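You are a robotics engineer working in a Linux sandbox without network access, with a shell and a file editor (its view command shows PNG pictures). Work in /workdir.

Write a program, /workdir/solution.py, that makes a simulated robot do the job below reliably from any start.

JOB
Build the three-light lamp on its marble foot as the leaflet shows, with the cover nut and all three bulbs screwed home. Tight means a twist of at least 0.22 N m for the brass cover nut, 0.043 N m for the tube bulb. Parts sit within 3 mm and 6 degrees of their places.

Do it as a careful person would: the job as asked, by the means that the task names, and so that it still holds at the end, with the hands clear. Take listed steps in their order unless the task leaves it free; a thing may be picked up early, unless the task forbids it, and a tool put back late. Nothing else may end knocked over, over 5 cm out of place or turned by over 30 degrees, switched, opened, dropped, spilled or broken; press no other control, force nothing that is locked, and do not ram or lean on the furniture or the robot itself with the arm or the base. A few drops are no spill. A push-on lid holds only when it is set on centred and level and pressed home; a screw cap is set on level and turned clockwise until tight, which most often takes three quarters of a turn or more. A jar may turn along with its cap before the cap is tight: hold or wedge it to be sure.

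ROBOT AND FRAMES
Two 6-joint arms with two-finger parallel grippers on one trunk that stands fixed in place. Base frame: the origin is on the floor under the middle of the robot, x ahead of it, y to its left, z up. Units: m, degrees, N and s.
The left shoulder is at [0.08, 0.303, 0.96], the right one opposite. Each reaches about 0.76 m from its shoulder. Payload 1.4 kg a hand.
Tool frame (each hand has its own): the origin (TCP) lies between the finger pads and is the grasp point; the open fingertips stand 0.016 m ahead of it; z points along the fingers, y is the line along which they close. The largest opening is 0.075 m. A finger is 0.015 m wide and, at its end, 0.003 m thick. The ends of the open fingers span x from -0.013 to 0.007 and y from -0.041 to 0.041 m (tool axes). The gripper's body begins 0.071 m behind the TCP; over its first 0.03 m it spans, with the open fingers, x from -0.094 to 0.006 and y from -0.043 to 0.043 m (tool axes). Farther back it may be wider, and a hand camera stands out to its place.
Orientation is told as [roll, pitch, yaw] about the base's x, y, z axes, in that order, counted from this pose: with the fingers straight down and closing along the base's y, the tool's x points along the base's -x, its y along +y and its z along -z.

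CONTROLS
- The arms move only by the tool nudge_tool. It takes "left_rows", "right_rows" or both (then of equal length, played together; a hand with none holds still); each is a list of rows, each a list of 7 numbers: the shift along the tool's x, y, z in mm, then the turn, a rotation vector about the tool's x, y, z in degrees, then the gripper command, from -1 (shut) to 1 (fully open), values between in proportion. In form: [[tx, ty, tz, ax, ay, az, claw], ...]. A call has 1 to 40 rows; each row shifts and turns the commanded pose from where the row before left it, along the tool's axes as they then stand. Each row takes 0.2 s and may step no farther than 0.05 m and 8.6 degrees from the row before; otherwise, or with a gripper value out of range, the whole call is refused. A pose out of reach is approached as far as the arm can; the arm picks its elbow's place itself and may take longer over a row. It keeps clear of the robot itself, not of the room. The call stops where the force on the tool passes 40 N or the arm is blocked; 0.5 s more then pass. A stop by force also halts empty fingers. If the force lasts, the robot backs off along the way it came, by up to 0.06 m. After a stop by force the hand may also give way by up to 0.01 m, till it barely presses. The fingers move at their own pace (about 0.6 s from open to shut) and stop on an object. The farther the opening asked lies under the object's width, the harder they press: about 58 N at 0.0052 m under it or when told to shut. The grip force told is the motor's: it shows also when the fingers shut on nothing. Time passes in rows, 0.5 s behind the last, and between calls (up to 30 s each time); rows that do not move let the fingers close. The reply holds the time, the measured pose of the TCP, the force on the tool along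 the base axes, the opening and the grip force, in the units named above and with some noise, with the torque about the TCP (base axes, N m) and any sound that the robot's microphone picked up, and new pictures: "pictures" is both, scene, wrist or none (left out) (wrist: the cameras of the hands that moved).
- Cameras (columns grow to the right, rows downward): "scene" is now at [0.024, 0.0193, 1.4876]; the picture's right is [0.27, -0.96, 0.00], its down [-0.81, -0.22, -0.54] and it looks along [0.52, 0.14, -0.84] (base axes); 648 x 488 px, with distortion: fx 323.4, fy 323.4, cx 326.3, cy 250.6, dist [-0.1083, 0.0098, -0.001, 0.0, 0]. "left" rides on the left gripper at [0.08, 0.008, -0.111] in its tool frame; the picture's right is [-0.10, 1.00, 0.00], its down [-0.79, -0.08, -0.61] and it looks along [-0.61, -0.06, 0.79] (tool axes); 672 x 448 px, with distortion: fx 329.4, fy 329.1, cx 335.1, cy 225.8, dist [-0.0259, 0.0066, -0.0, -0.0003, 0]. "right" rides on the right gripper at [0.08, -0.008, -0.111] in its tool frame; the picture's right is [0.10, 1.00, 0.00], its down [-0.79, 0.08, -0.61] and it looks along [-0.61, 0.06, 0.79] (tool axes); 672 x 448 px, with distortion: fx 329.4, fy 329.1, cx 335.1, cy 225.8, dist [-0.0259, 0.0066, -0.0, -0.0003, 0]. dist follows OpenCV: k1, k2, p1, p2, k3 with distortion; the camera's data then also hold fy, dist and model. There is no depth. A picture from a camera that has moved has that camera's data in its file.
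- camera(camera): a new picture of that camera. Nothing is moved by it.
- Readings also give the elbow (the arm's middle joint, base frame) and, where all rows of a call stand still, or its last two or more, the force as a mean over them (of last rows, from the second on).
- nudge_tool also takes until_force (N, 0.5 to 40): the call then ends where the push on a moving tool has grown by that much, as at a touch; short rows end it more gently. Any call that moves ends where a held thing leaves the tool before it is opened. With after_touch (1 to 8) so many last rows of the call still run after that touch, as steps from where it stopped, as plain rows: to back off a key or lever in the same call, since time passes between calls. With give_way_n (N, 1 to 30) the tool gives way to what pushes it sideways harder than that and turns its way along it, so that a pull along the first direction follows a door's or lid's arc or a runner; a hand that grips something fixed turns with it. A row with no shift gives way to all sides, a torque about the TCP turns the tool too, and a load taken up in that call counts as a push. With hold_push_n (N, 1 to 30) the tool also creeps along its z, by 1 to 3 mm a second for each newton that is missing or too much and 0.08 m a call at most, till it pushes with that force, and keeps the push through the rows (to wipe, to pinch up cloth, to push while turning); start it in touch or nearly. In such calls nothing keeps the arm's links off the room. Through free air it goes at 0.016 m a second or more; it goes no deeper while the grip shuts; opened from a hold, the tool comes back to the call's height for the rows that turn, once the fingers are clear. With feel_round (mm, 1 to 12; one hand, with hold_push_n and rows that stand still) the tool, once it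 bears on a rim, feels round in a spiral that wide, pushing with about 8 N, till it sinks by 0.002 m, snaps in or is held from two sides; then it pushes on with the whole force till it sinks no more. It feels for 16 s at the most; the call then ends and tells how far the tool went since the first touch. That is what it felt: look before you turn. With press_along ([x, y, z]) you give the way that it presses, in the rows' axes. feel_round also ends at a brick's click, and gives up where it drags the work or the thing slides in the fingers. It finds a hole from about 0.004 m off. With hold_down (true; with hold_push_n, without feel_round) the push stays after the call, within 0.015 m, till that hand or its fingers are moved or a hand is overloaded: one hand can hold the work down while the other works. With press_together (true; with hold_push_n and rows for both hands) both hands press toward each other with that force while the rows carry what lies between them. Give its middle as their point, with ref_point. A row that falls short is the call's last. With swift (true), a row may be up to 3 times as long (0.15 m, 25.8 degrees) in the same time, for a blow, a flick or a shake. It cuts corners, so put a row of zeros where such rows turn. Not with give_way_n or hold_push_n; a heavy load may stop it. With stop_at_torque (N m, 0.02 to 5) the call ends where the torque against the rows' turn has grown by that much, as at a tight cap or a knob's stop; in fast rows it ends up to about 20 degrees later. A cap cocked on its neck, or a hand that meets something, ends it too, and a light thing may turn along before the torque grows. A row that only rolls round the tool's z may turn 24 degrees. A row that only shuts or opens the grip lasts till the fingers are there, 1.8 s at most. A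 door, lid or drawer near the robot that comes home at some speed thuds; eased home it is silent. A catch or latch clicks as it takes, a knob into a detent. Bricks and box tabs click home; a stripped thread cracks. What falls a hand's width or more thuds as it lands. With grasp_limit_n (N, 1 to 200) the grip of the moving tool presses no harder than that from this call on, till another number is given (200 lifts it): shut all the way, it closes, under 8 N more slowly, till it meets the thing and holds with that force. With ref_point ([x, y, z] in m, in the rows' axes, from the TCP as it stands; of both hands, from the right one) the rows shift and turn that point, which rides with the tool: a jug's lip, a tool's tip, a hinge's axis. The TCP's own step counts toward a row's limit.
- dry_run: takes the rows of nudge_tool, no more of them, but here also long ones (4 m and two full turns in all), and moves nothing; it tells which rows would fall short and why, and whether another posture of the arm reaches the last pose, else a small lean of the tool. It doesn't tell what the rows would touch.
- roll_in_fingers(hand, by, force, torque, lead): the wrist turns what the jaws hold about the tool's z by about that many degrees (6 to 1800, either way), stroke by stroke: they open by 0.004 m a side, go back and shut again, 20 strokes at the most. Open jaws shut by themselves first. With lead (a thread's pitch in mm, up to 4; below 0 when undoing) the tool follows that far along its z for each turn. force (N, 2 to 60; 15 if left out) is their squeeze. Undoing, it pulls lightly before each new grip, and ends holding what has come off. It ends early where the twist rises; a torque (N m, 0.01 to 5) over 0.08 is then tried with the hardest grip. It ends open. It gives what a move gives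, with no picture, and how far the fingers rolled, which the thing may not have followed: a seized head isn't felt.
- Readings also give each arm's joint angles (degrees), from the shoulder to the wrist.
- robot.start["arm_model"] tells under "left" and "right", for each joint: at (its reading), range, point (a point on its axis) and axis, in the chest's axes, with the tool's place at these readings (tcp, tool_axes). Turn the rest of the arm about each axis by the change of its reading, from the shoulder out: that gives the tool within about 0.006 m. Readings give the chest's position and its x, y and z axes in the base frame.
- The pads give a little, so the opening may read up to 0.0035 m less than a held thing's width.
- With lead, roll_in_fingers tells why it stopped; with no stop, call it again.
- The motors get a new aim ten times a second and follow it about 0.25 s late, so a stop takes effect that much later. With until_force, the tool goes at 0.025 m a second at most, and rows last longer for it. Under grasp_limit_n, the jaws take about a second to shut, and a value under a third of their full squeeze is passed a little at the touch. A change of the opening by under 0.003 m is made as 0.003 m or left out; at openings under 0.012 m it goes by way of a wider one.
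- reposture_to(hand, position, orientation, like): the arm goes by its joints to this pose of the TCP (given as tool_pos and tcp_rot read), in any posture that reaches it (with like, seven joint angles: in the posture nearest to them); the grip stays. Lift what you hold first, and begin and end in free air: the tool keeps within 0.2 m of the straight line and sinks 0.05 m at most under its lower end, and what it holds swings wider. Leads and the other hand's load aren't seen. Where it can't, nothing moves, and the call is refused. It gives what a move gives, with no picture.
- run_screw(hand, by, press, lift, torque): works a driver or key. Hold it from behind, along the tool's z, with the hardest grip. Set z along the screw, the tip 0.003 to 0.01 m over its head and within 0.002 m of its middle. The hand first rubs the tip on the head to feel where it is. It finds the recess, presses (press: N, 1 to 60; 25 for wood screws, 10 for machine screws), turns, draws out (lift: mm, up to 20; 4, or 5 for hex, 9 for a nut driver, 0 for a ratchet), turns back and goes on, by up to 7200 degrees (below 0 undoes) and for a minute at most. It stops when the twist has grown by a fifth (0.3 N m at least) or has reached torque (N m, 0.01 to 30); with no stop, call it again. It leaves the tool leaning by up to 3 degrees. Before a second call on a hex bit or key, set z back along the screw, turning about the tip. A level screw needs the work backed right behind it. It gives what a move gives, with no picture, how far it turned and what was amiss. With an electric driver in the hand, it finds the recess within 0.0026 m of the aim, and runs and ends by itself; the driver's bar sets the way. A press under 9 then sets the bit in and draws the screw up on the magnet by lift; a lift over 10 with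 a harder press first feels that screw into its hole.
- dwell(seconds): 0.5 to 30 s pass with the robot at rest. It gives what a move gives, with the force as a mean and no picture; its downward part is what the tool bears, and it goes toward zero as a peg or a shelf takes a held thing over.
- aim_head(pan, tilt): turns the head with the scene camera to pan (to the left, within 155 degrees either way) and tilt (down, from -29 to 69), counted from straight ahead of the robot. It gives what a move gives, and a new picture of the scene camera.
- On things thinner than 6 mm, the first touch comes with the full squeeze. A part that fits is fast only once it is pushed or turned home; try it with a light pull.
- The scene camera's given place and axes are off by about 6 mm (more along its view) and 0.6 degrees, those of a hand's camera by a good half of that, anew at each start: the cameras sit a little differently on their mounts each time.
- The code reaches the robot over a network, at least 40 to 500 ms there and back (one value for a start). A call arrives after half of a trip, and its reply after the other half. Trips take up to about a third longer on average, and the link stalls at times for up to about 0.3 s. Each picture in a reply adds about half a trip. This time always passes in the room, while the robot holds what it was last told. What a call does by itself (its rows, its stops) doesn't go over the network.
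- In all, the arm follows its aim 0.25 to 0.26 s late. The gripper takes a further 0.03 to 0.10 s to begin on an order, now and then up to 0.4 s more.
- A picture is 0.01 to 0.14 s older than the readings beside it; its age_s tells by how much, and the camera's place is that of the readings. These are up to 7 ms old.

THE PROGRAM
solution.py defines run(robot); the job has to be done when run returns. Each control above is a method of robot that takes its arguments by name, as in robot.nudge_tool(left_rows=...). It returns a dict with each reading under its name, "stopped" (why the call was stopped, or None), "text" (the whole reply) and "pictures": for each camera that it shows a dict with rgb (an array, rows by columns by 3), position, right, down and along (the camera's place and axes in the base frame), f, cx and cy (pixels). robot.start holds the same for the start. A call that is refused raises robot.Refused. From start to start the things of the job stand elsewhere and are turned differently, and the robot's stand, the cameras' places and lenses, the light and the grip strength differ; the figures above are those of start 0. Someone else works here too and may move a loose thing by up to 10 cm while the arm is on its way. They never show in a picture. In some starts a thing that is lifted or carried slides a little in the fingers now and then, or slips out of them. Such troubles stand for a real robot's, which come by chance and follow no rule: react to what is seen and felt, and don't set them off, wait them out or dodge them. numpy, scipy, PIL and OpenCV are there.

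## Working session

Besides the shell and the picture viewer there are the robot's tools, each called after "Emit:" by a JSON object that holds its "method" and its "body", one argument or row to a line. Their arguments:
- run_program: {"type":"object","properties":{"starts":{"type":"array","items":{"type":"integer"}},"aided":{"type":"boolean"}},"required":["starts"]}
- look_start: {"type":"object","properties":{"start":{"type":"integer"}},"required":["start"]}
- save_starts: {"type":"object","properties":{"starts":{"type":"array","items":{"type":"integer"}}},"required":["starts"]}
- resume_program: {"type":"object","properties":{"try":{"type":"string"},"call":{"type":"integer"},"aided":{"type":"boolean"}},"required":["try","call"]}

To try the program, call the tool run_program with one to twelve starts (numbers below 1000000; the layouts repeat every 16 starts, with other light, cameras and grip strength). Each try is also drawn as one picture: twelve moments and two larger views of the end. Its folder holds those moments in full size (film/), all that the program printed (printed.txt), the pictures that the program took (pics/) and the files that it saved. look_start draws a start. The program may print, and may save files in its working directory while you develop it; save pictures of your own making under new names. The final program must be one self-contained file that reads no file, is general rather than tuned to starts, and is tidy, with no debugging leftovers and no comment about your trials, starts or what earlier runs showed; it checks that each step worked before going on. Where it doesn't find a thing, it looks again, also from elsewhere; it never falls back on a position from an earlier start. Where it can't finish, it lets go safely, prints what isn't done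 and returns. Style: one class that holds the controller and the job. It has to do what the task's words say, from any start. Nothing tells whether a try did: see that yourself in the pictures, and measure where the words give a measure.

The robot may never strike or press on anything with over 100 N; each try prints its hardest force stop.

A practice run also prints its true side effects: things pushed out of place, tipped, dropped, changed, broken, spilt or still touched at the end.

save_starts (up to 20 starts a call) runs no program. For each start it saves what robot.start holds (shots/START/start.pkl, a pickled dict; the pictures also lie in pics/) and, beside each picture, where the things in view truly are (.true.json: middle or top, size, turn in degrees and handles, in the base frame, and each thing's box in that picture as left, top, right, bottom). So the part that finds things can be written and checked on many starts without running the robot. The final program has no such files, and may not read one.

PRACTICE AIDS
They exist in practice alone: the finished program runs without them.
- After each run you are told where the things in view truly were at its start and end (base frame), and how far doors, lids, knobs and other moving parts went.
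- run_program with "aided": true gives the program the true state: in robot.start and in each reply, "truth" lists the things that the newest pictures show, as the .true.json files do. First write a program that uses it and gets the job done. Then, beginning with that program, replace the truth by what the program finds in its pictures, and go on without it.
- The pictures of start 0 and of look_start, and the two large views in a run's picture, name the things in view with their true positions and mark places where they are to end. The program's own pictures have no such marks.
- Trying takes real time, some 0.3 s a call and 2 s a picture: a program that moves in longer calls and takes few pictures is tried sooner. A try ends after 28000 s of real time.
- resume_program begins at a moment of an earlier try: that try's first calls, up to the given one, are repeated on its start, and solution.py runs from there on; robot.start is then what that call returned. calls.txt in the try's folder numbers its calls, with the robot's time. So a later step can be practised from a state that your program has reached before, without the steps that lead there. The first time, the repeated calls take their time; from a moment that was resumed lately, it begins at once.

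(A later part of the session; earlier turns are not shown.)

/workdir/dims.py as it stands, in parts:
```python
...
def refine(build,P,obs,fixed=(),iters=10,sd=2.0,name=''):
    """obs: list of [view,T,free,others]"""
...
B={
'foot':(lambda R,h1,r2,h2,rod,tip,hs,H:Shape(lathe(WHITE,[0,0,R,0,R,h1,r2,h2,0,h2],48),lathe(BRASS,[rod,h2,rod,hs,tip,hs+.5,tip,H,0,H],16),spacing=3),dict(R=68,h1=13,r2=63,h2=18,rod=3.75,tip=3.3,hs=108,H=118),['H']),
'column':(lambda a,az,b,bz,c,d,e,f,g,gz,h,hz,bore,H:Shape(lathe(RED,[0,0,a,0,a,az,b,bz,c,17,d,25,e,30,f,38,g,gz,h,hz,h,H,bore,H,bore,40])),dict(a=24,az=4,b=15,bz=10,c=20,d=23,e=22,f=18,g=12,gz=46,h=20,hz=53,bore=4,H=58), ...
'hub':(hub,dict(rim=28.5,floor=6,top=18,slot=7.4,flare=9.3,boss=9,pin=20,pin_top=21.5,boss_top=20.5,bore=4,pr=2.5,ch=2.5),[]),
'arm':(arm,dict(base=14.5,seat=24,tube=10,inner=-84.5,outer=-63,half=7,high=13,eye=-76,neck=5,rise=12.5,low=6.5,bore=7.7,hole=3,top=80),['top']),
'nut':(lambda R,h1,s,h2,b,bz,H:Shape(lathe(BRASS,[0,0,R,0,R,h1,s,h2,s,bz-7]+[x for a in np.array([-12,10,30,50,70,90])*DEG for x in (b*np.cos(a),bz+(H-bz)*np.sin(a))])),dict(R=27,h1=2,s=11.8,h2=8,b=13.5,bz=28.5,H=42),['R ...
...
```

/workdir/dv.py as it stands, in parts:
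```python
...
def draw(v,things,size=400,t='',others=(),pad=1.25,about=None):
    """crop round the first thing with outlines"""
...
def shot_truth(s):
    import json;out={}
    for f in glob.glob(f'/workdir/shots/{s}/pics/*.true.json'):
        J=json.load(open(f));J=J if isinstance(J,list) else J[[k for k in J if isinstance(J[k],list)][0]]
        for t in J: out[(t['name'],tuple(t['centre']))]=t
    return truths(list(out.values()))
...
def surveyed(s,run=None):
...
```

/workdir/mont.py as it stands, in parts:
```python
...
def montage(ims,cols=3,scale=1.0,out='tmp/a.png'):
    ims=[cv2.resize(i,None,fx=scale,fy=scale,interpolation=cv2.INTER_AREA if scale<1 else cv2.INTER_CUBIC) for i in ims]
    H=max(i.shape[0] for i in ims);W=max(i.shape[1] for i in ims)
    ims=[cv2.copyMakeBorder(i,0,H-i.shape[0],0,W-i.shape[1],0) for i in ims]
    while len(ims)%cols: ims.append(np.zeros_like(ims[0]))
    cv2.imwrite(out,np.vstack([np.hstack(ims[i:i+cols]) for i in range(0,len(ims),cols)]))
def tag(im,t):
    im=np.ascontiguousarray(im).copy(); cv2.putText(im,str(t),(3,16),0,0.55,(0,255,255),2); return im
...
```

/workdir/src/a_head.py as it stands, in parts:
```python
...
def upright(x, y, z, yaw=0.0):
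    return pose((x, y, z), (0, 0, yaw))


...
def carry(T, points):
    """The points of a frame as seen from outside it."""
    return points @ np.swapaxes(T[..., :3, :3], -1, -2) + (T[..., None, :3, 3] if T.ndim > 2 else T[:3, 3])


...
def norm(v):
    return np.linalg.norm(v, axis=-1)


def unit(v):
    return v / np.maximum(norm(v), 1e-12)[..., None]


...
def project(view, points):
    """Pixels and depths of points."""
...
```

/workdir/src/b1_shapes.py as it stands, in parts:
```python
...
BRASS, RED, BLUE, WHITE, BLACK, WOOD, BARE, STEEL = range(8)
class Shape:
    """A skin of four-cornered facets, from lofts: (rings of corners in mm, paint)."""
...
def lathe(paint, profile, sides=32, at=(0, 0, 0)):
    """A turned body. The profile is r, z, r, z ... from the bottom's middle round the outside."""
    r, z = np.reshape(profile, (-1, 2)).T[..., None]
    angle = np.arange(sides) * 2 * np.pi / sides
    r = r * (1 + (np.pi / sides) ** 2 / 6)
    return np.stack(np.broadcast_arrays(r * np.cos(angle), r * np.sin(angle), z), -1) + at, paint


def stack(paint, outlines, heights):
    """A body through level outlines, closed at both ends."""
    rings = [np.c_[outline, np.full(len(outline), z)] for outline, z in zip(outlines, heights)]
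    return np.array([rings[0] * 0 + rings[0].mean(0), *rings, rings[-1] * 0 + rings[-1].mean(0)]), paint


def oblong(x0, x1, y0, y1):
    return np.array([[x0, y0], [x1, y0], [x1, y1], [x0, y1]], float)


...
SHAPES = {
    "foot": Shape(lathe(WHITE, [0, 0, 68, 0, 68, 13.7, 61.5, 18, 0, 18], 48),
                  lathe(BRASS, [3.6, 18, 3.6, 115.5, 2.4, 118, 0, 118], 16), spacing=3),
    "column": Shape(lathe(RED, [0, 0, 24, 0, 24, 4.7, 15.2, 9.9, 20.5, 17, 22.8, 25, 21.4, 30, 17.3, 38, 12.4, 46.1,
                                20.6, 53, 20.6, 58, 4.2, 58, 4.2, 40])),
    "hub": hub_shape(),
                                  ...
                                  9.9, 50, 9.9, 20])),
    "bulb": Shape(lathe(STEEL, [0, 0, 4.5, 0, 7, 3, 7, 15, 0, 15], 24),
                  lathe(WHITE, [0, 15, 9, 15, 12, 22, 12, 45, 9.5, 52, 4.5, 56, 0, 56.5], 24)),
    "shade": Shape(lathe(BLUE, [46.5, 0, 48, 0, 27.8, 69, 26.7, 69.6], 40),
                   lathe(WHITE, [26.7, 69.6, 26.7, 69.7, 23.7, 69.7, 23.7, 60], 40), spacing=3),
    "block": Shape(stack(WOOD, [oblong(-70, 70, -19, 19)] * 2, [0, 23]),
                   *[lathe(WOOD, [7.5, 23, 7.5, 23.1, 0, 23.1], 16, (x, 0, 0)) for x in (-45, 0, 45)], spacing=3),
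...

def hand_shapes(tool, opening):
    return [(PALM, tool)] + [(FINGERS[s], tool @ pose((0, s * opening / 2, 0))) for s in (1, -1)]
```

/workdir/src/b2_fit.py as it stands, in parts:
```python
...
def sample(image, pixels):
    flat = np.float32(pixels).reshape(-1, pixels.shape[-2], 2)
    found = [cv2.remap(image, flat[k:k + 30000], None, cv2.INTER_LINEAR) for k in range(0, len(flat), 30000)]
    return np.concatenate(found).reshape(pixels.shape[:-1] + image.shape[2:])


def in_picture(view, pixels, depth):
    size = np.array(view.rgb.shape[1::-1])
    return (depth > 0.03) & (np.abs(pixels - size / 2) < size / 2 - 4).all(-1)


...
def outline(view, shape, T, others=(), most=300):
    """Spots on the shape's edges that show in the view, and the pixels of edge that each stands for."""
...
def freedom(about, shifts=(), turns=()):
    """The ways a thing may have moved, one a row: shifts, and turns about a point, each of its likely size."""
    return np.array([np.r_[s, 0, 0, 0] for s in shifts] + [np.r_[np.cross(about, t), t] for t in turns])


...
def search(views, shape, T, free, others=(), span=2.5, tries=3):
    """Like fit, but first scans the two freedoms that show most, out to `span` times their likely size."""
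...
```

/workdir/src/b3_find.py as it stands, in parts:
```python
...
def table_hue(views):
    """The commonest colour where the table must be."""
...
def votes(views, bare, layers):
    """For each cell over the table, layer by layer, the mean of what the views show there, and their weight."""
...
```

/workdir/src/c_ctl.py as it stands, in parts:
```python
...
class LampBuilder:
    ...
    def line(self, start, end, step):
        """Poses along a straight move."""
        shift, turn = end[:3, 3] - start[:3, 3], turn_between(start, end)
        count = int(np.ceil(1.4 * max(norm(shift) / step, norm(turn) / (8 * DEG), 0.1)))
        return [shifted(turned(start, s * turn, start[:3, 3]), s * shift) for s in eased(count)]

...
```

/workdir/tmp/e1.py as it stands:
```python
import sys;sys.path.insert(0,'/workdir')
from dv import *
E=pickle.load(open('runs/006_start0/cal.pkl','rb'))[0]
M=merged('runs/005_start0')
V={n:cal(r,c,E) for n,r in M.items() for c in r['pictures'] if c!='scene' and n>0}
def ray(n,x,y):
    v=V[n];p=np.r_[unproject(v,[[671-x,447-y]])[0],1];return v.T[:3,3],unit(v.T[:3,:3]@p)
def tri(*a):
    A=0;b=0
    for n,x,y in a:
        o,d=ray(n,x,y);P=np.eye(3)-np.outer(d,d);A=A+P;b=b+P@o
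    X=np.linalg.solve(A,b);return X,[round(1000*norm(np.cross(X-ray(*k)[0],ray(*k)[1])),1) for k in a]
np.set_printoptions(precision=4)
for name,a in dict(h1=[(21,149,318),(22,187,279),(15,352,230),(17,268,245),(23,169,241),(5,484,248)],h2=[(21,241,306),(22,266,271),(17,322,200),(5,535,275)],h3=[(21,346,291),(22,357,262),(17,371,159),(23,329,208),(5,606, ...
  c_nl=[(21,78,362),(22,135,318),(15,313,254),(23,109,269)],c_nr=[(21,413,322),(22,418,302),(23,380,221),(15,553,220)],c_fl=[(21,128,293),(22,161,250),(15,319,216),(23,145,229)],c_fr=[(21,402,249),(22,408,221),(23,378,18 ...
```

View /workdir/tmp/a.png

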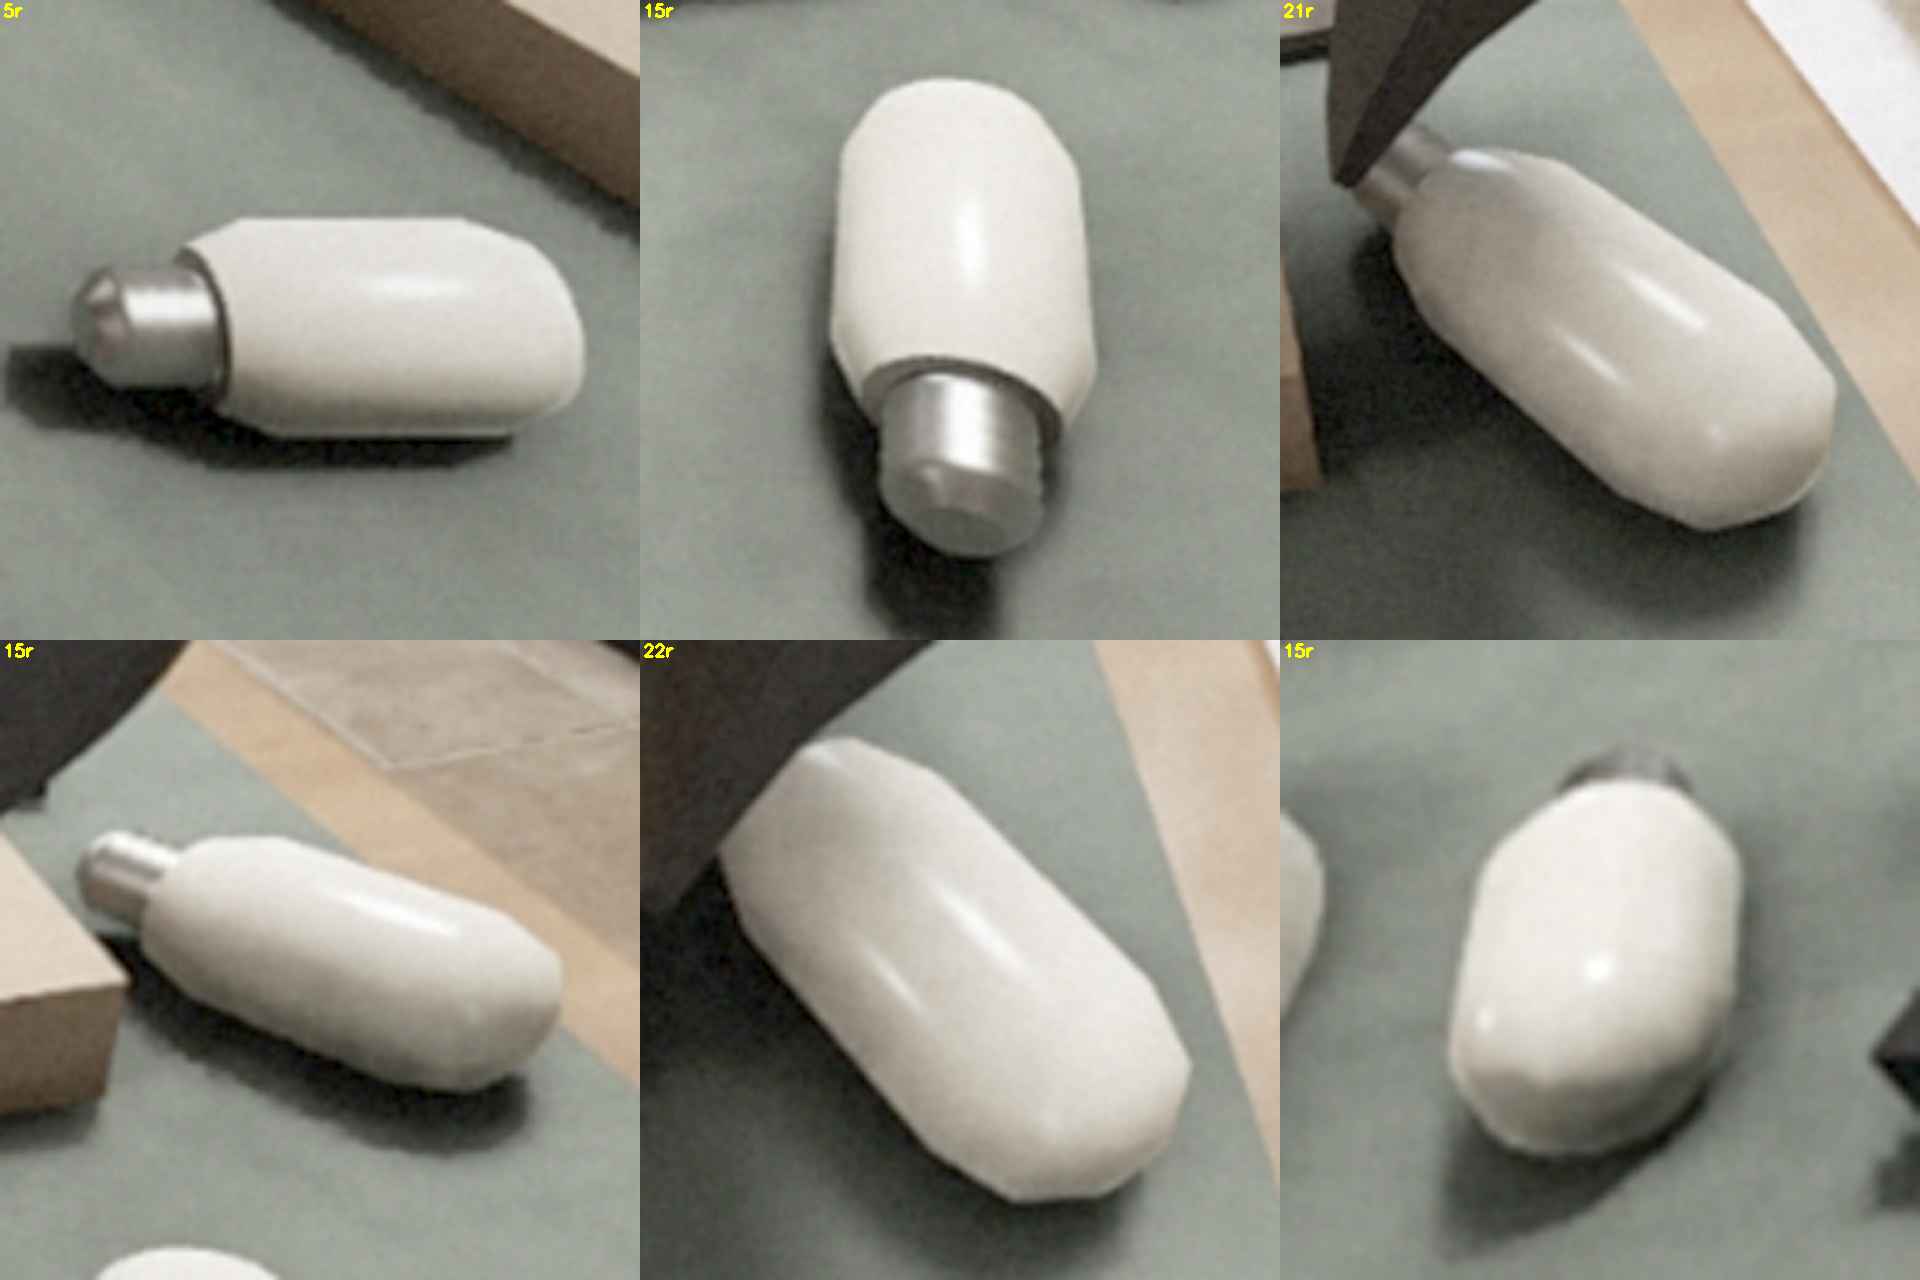

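```bash
cd /workdir && cat > tmp/e2.py <<'E'
import sys;sys.path.insert(0,'/workdir')
from dims import *
exec(open('tmp/e1.py').read().split('np.set_print')[0].split('from dv import *')[1])
def onz(n,x,y,z):
    o,d=ray(n,x,y);return o+d*(z-o[2])/d[2]
z=.7345+.0135
def lying(a,b):
    d=unit(b-a);return upright(*a,np.arctan2(d[1],d[0]))@LYING,norm(b-a)
bul=[lying(onz(5,459,373,z),onz(5,566,377,z)),lying(onz(15,548,195,z),onz(15,640,226,z))]
print([l for _,l in bul])
B['bulb']=(lambda t,tz,c,cz,s,R,z1,z2,r3,z3,r4,z4:Shape(lathe(STEEL,[0,0,t,0,c,tz,c,cz,0,cz],24),lathe(WHITE,[0,cz,s,cz,R,z1,R,z2,r3,z3,r4,z4,0,z4+.1],24)),dict(t=3.5,tz=3.5,c=7,cz=16,s=10,R=13,z1=24,z2=52,r3=10,z3=60,r4=4,z4=64),[])
S=B['bulb'][0](**B['bulb'][1]);obs=[]
for T,_ in bul:
    vs=[v for n,v in V.items() if outline(v,S,T).weights.sum()>150 and norm(v.T[:3,3]-T[:3,3])<.3]
    f=search(vs,S,T,freedom(T[:3,3],np.eye(3)*2.5*MM,[UP*4*DEG]));print(len(vs),f.share,f.T[:3,3])
    obs+=[[v,f.T,freedom(T[:3,3],np.eye(3)*1*MM,np.eye(3)*.5*DEG),[]] for v in vs]
P,S=refine(*B['bulb'][:2],obs,[],name='bulb',iters=14)
obs.sort(key=lambda o:-o[4].length)
montage([draw(o[0],[(S,o[4].T)],380,f'{o[4].share:.2f}',o[3]) for o in obs[:10]],5)
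E
python tmp/e2.py
```

```text
[np.float64(0.0573176225217417), np.float64(0.055357554549982764)]
10 0.38827356777171773 [ 0.39 -0.2   0.75]
5 0.297049147459879 [ 0.53 -0.25  0.75]
bulb 15 share [0.64 0.71 0.8 ] t=1.48? tz=5.15? c=6.49 cz=16.39? s=9.07 R=11.97 z1=23.70? z2=49.42? r3=8.75 z3=57.73? r4=2.40? z4=62.85?
```

View /workdir/tmp/a.png

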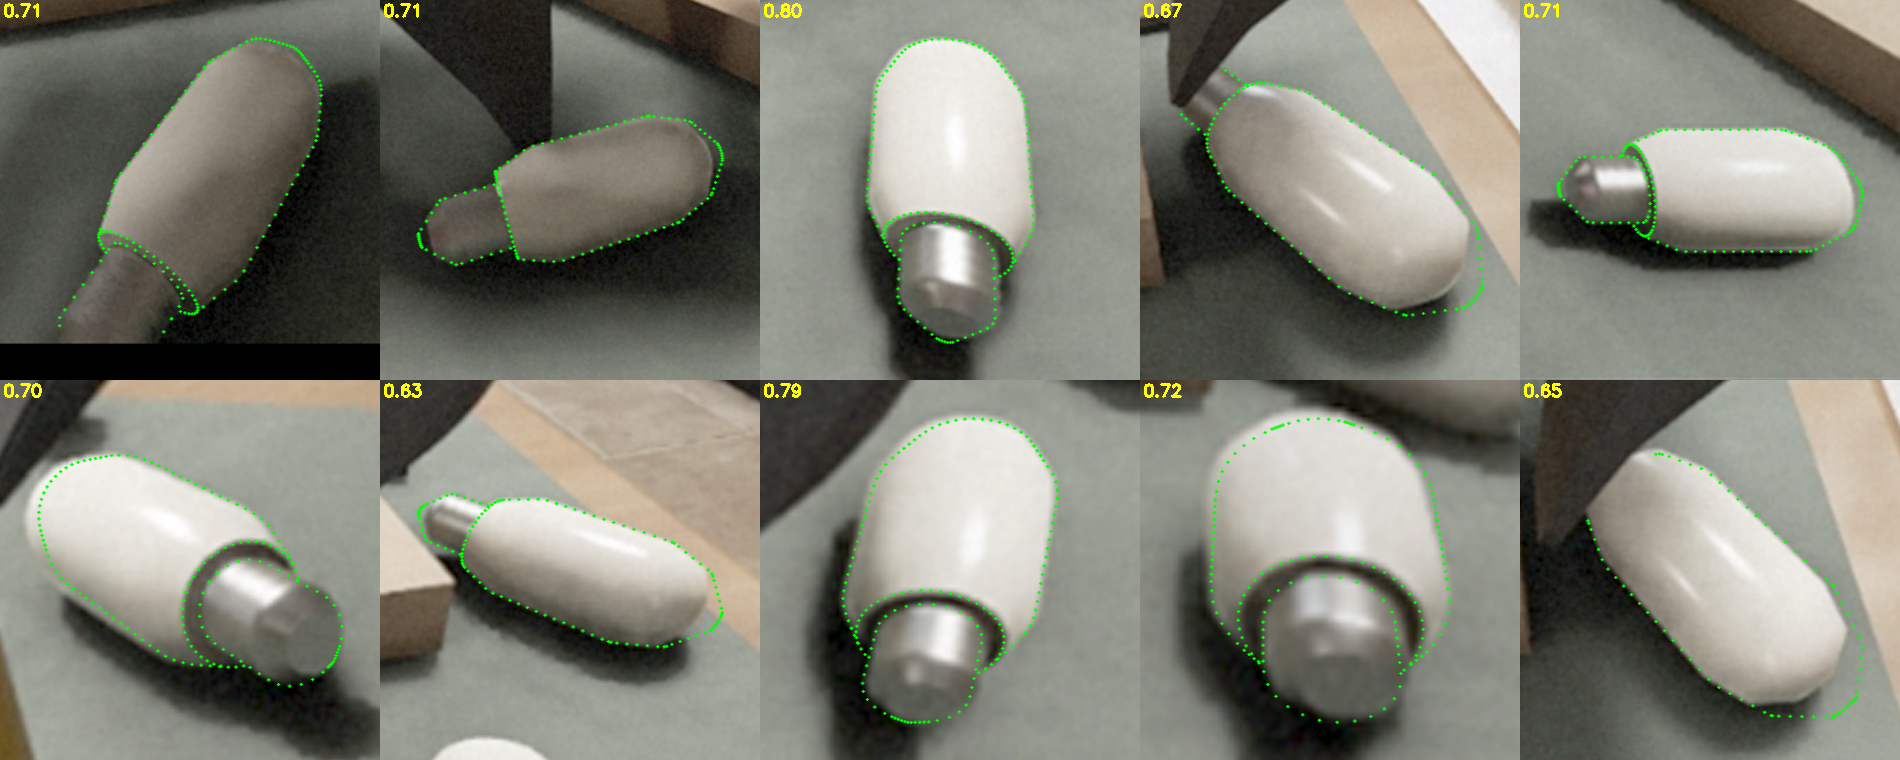

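```bash
cd /workdir && sed -i 's/dict(t=3.5,tz=3.5,c=7,cz=16,s=10,R=13,z1=24,z2=52,r3=10,z3=60,r4=4,z4=64)/dict(t=4,tz=2.8,c=6.7,cz=13.8,s=9.2,R=12.3,z1=21,z2=46,r3=9.3,z3=53.5,r4=4,z4=57.5)/; s/\[\],name=.bulb.,iters=14/[],name="bulb",iters=14,sd=1.0/' tmp/e2.py && python tmp/e2.py
```

```text
[np.float64(0.0573176225217417), np.float64(0.055357554549982764)]
10 0.5776481635571854 [ 0.39 -0.2   0.75]
5 0.4393478976211687 [ 0.53 -0.26  0.75]
bulb 15 share [0.75 0.8  0.89] t=4.14 tz=2.81 c=6.52 cz=13.88 s=8.95 R=12.01 z1=21.37 z2=47.00 r3=9.55 z3=54.18 r4=4.07? z4=57.58
```

View /workdir/tmp/a.png

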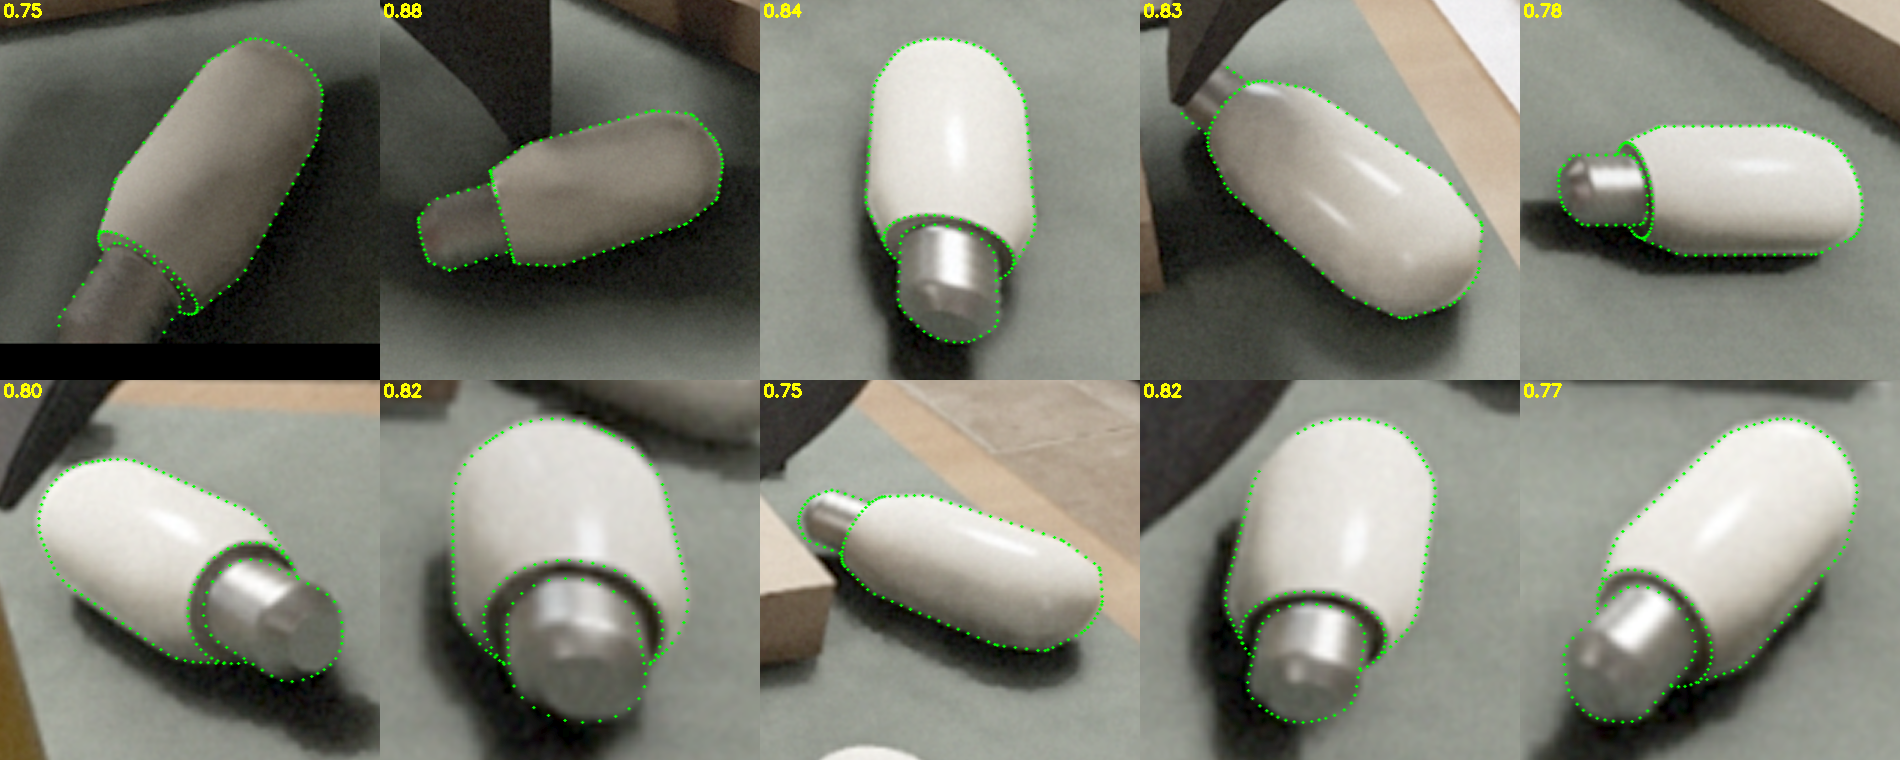

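```bash
cd /workdir && python - <<'E'
import re
s=open('src/b1_shapes.py').read()
a=s.index('    "bulb": Shape(');b=s.index('    "shade": Shape(')
s=s[:a]+'''    "bulb": Shape(lathe(STEEL, [0, 0, 4.1, 0, 6.5, 2.8, 6.5, 13.9, 0, 13.9], 24),
                  lathe(WHITE, [0, 13.9, 9, 13.9, 12, 21.4, 12, 47, 9.55, 54.2, 4.1, 57.6, 0, 57.7], 24)),
'''+s[b:]
a=s.index('    "block": Shape(');b=s.index('}\n\n\ndef hand_shapes')
s=s[:a]+'''    "block": Shape(stack(WOOD, [oblong(-80, 80, -22, 22)] * 2, [0, 18]),
                   *[lathe(WOOD, [7.2, 18, 7.2, 18.1, 0, 18.1], 16, (x, 0, 0)) for x in (-52, 0, 52)], spacing=3),
'''+s[b:]
open('src/b1_shapes.py','w').write(s)
E
cat > tmp/lay.py <<'E'
import sys;sys.path.insert(0,'/workdir')
from dv import *
ims=[];S=430
def px(p): return (int((0.8-p[1])*S),int((0.66-p[0])*S))
col=dict(foot=(230,230,230),column=(0,0,220),hub=(0,160,220),arm=(90,90,90),nut=(0,220,220),cup=(0,110,170),sleeve=(200,255,255),shade=(220,80,0))
for s in range(16):
    im=np.full((int(.62*S),int(1.15*S),3),40,np.uint8)
    for sd in (1,-1):
        for r in (.45,.55): cv2.circle(im,px((.06,.3*sd)),int(r*S),(80,100,60),1,cv2.LINE_AA)
    cv2.line(im,px((.16,.42)),px((.16,-.42)),(128,128,128));cv2.circle(im,px((.38,0)),int(.11*S),(255,0,255),1)
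    for k,T,t in shot_truth(s):
        cv2.fillConvexPoly(im,cv2.convexHull(np.array([px(p) for p in carry(T,SHAPES[k].corners)])),col[k])
    ims.append(tag(im,s))
montage(ims,4)
E
python tmp/lay.py
```

```text
(no output)
```

View /workdir/tmp/a.png

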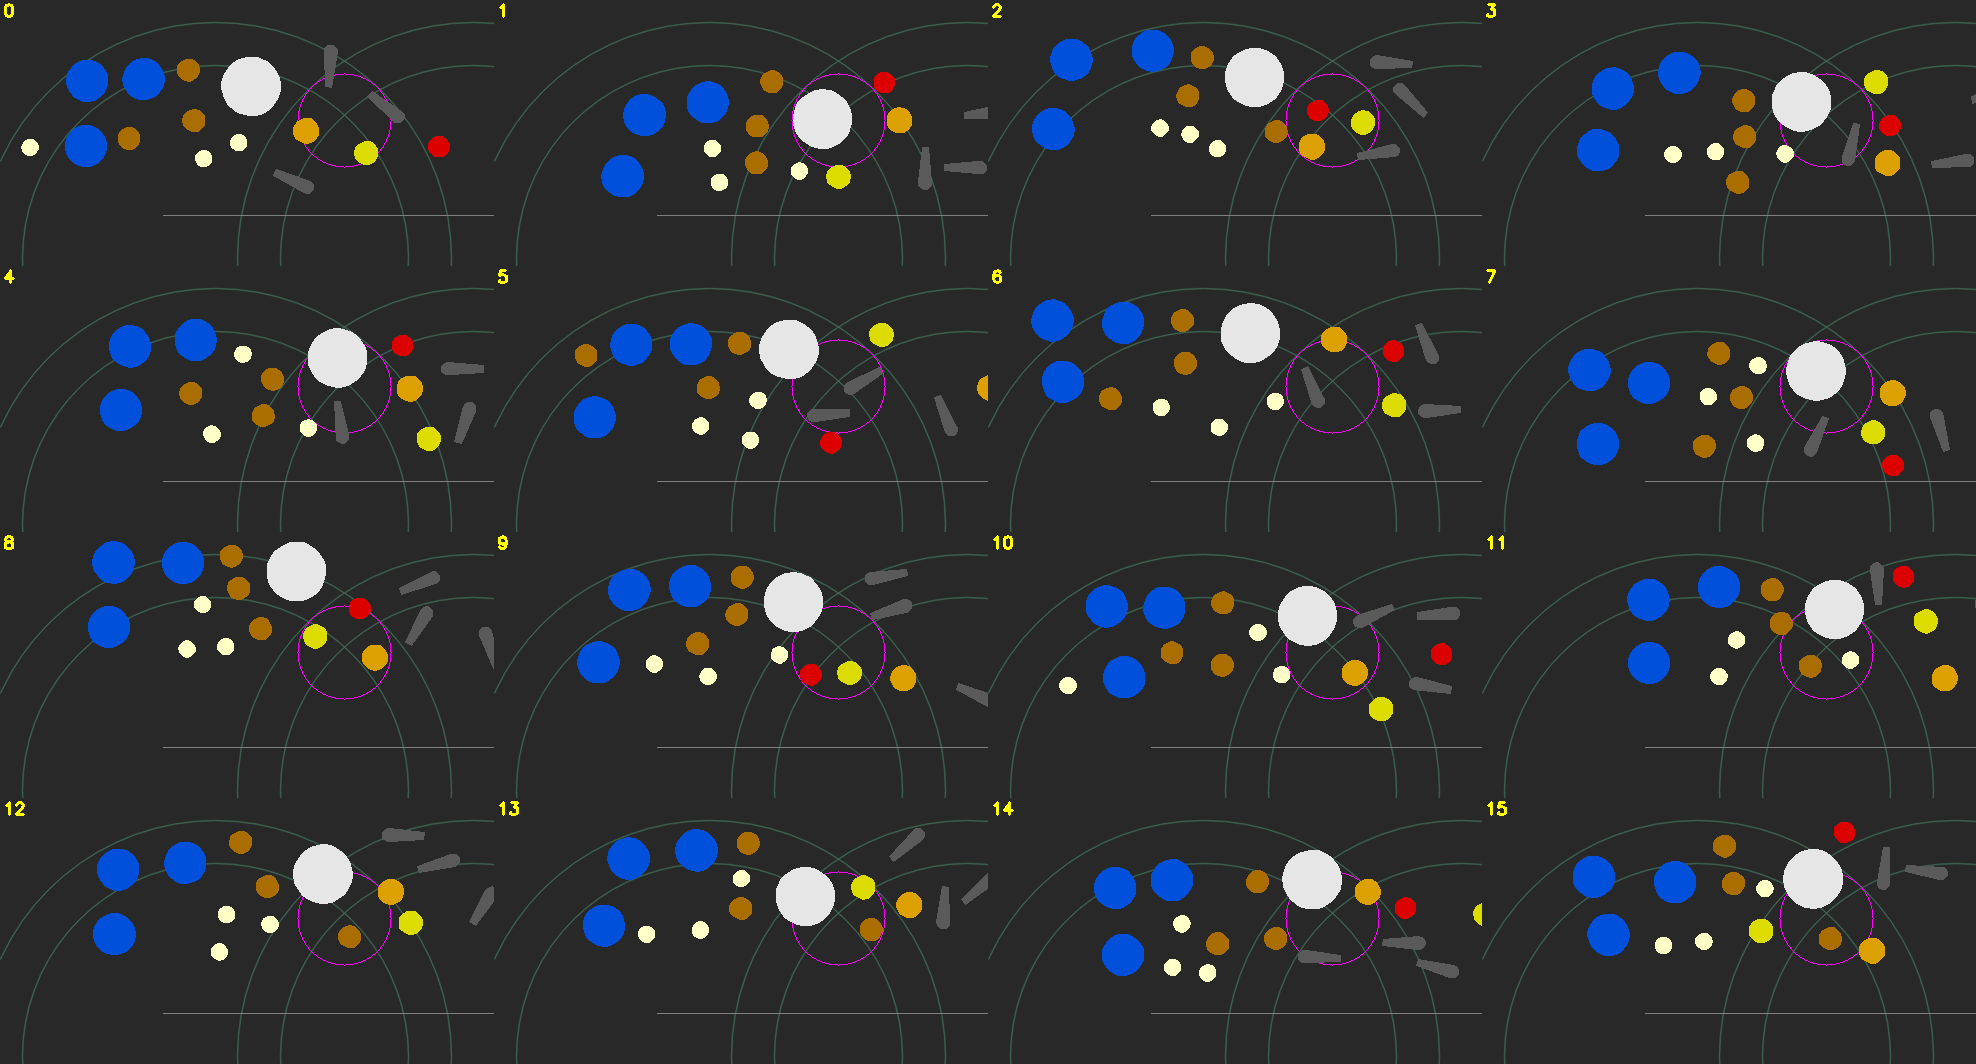

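Emit:
{"method": "save_starts", "body": {
  "starts": [16,22,27,38]
}}

```text
shots/16: start.pkl, pics/000_scene.true.json, pics/000_right.true.json, pics/000_left.true.json
shots/22: start.pkl, pics/000_scene.true.json, pics/000_right.true.json, pics/000_left.true.json
shots/27: start.pkl, pics/000_scene.true.json, pics/000_right.true.json, pics/000_left.true.json
shots/38: start.pkl, pics/000_scene.true.json, pics/000_right.true.json, pics/000_left.true.json
```

```bash
cd /workdir && python - <<'E'
import cv2
from mont import montage,tag
ims=[tag(cv2.imread(f'shots/{s}/pics/000_scene.png')[120:420,200:648],s) for s in (0,16,11,27,6,22,38,8)]
montage(ims,4,1.1)
E
```

```text
(no output)
```

View /workdir/tmp/a.png

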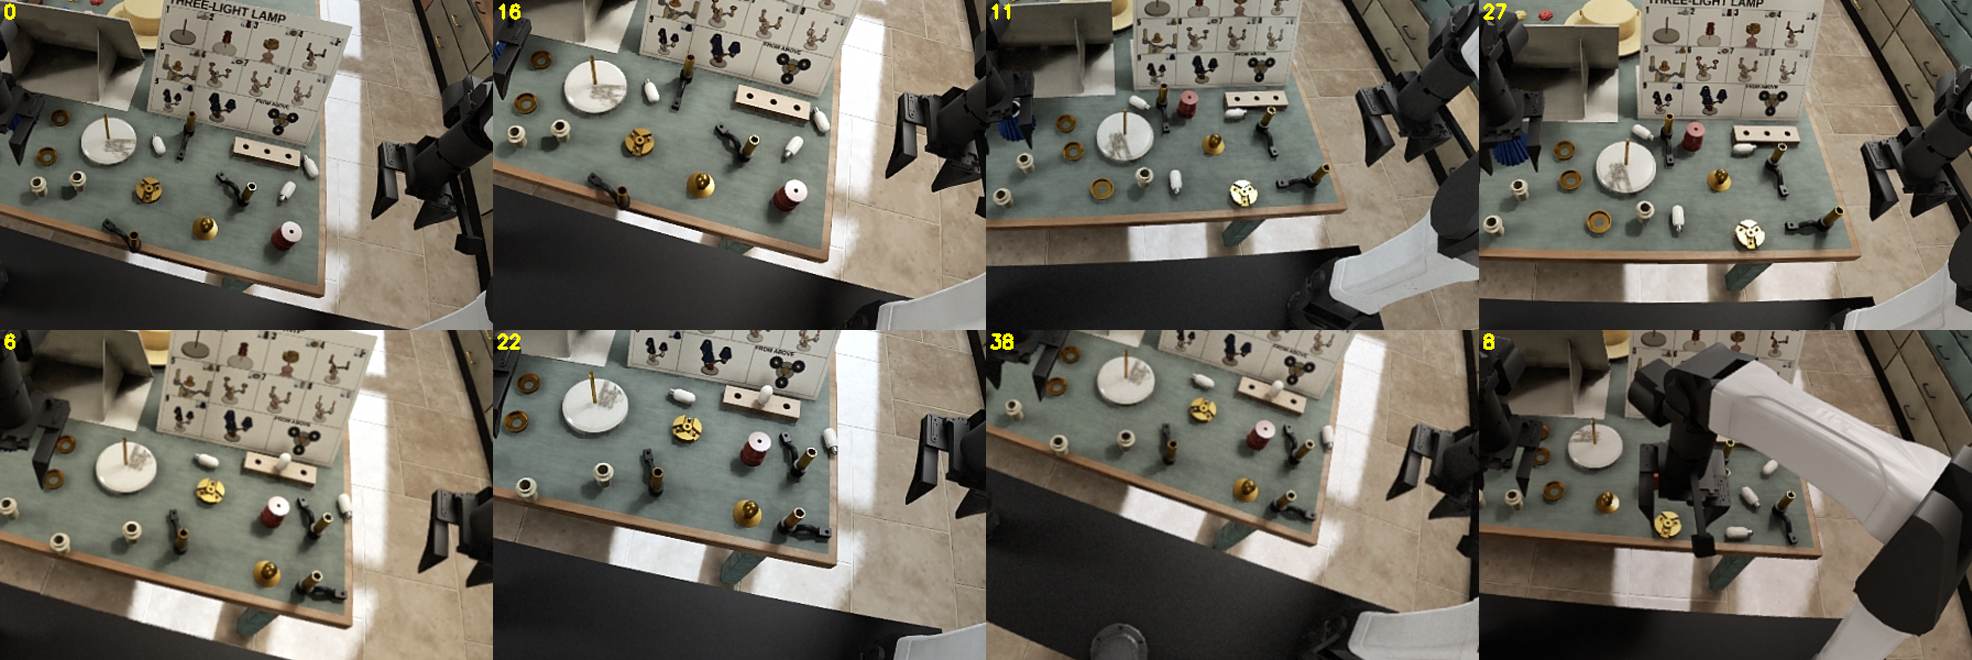

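```bash
cd /workdir
cat > tmp/m1.py <<'E'
import sys;sys.path.insert(0,'/workdir')
from dv import *
ims=[]
for s in map(int,sys.argv[1:]):
    b,V,X=surveyed(s);bare={h:table_hue([v for v in V if v.hand==h]) for h in HANDS}
    vol,w=votes(V,bare,[TABLE,TABLE+.018])
    best=np.zeros(MAP.shape[:2]+(7,))
    P=np.dstack([MAP,np.full(MAP.shape[:2],TABLE)]);rgb=0;ww=0
    for v in V:
        px,d=project(v,P);ok=in_picture(v,px,d)*sample(v.open,px)/norm(P-v.T[:3,3])**3
        rgb=rgb+sample(v.rgb,px)*ok[...,None];ww=ww+ok
    rgb=(rgb/(ww[...,None]+1e-6))[...,::-1]
    a=np.dstack([vol[1,...,WHITE],vol[0,...,BARE],vol[1,...,WOOD]])*255
    ims+=[tag(cv2.resize(np.uint8(np.clip(i,0,255))[::-1,::-1],None,fx=3,fy=3,interpolation=0),s) for i in (rgb*1.3,a)]
montage(ims,2)
E
python tmp/m1.py 0 6 7 11
```

```text
(no output)
```

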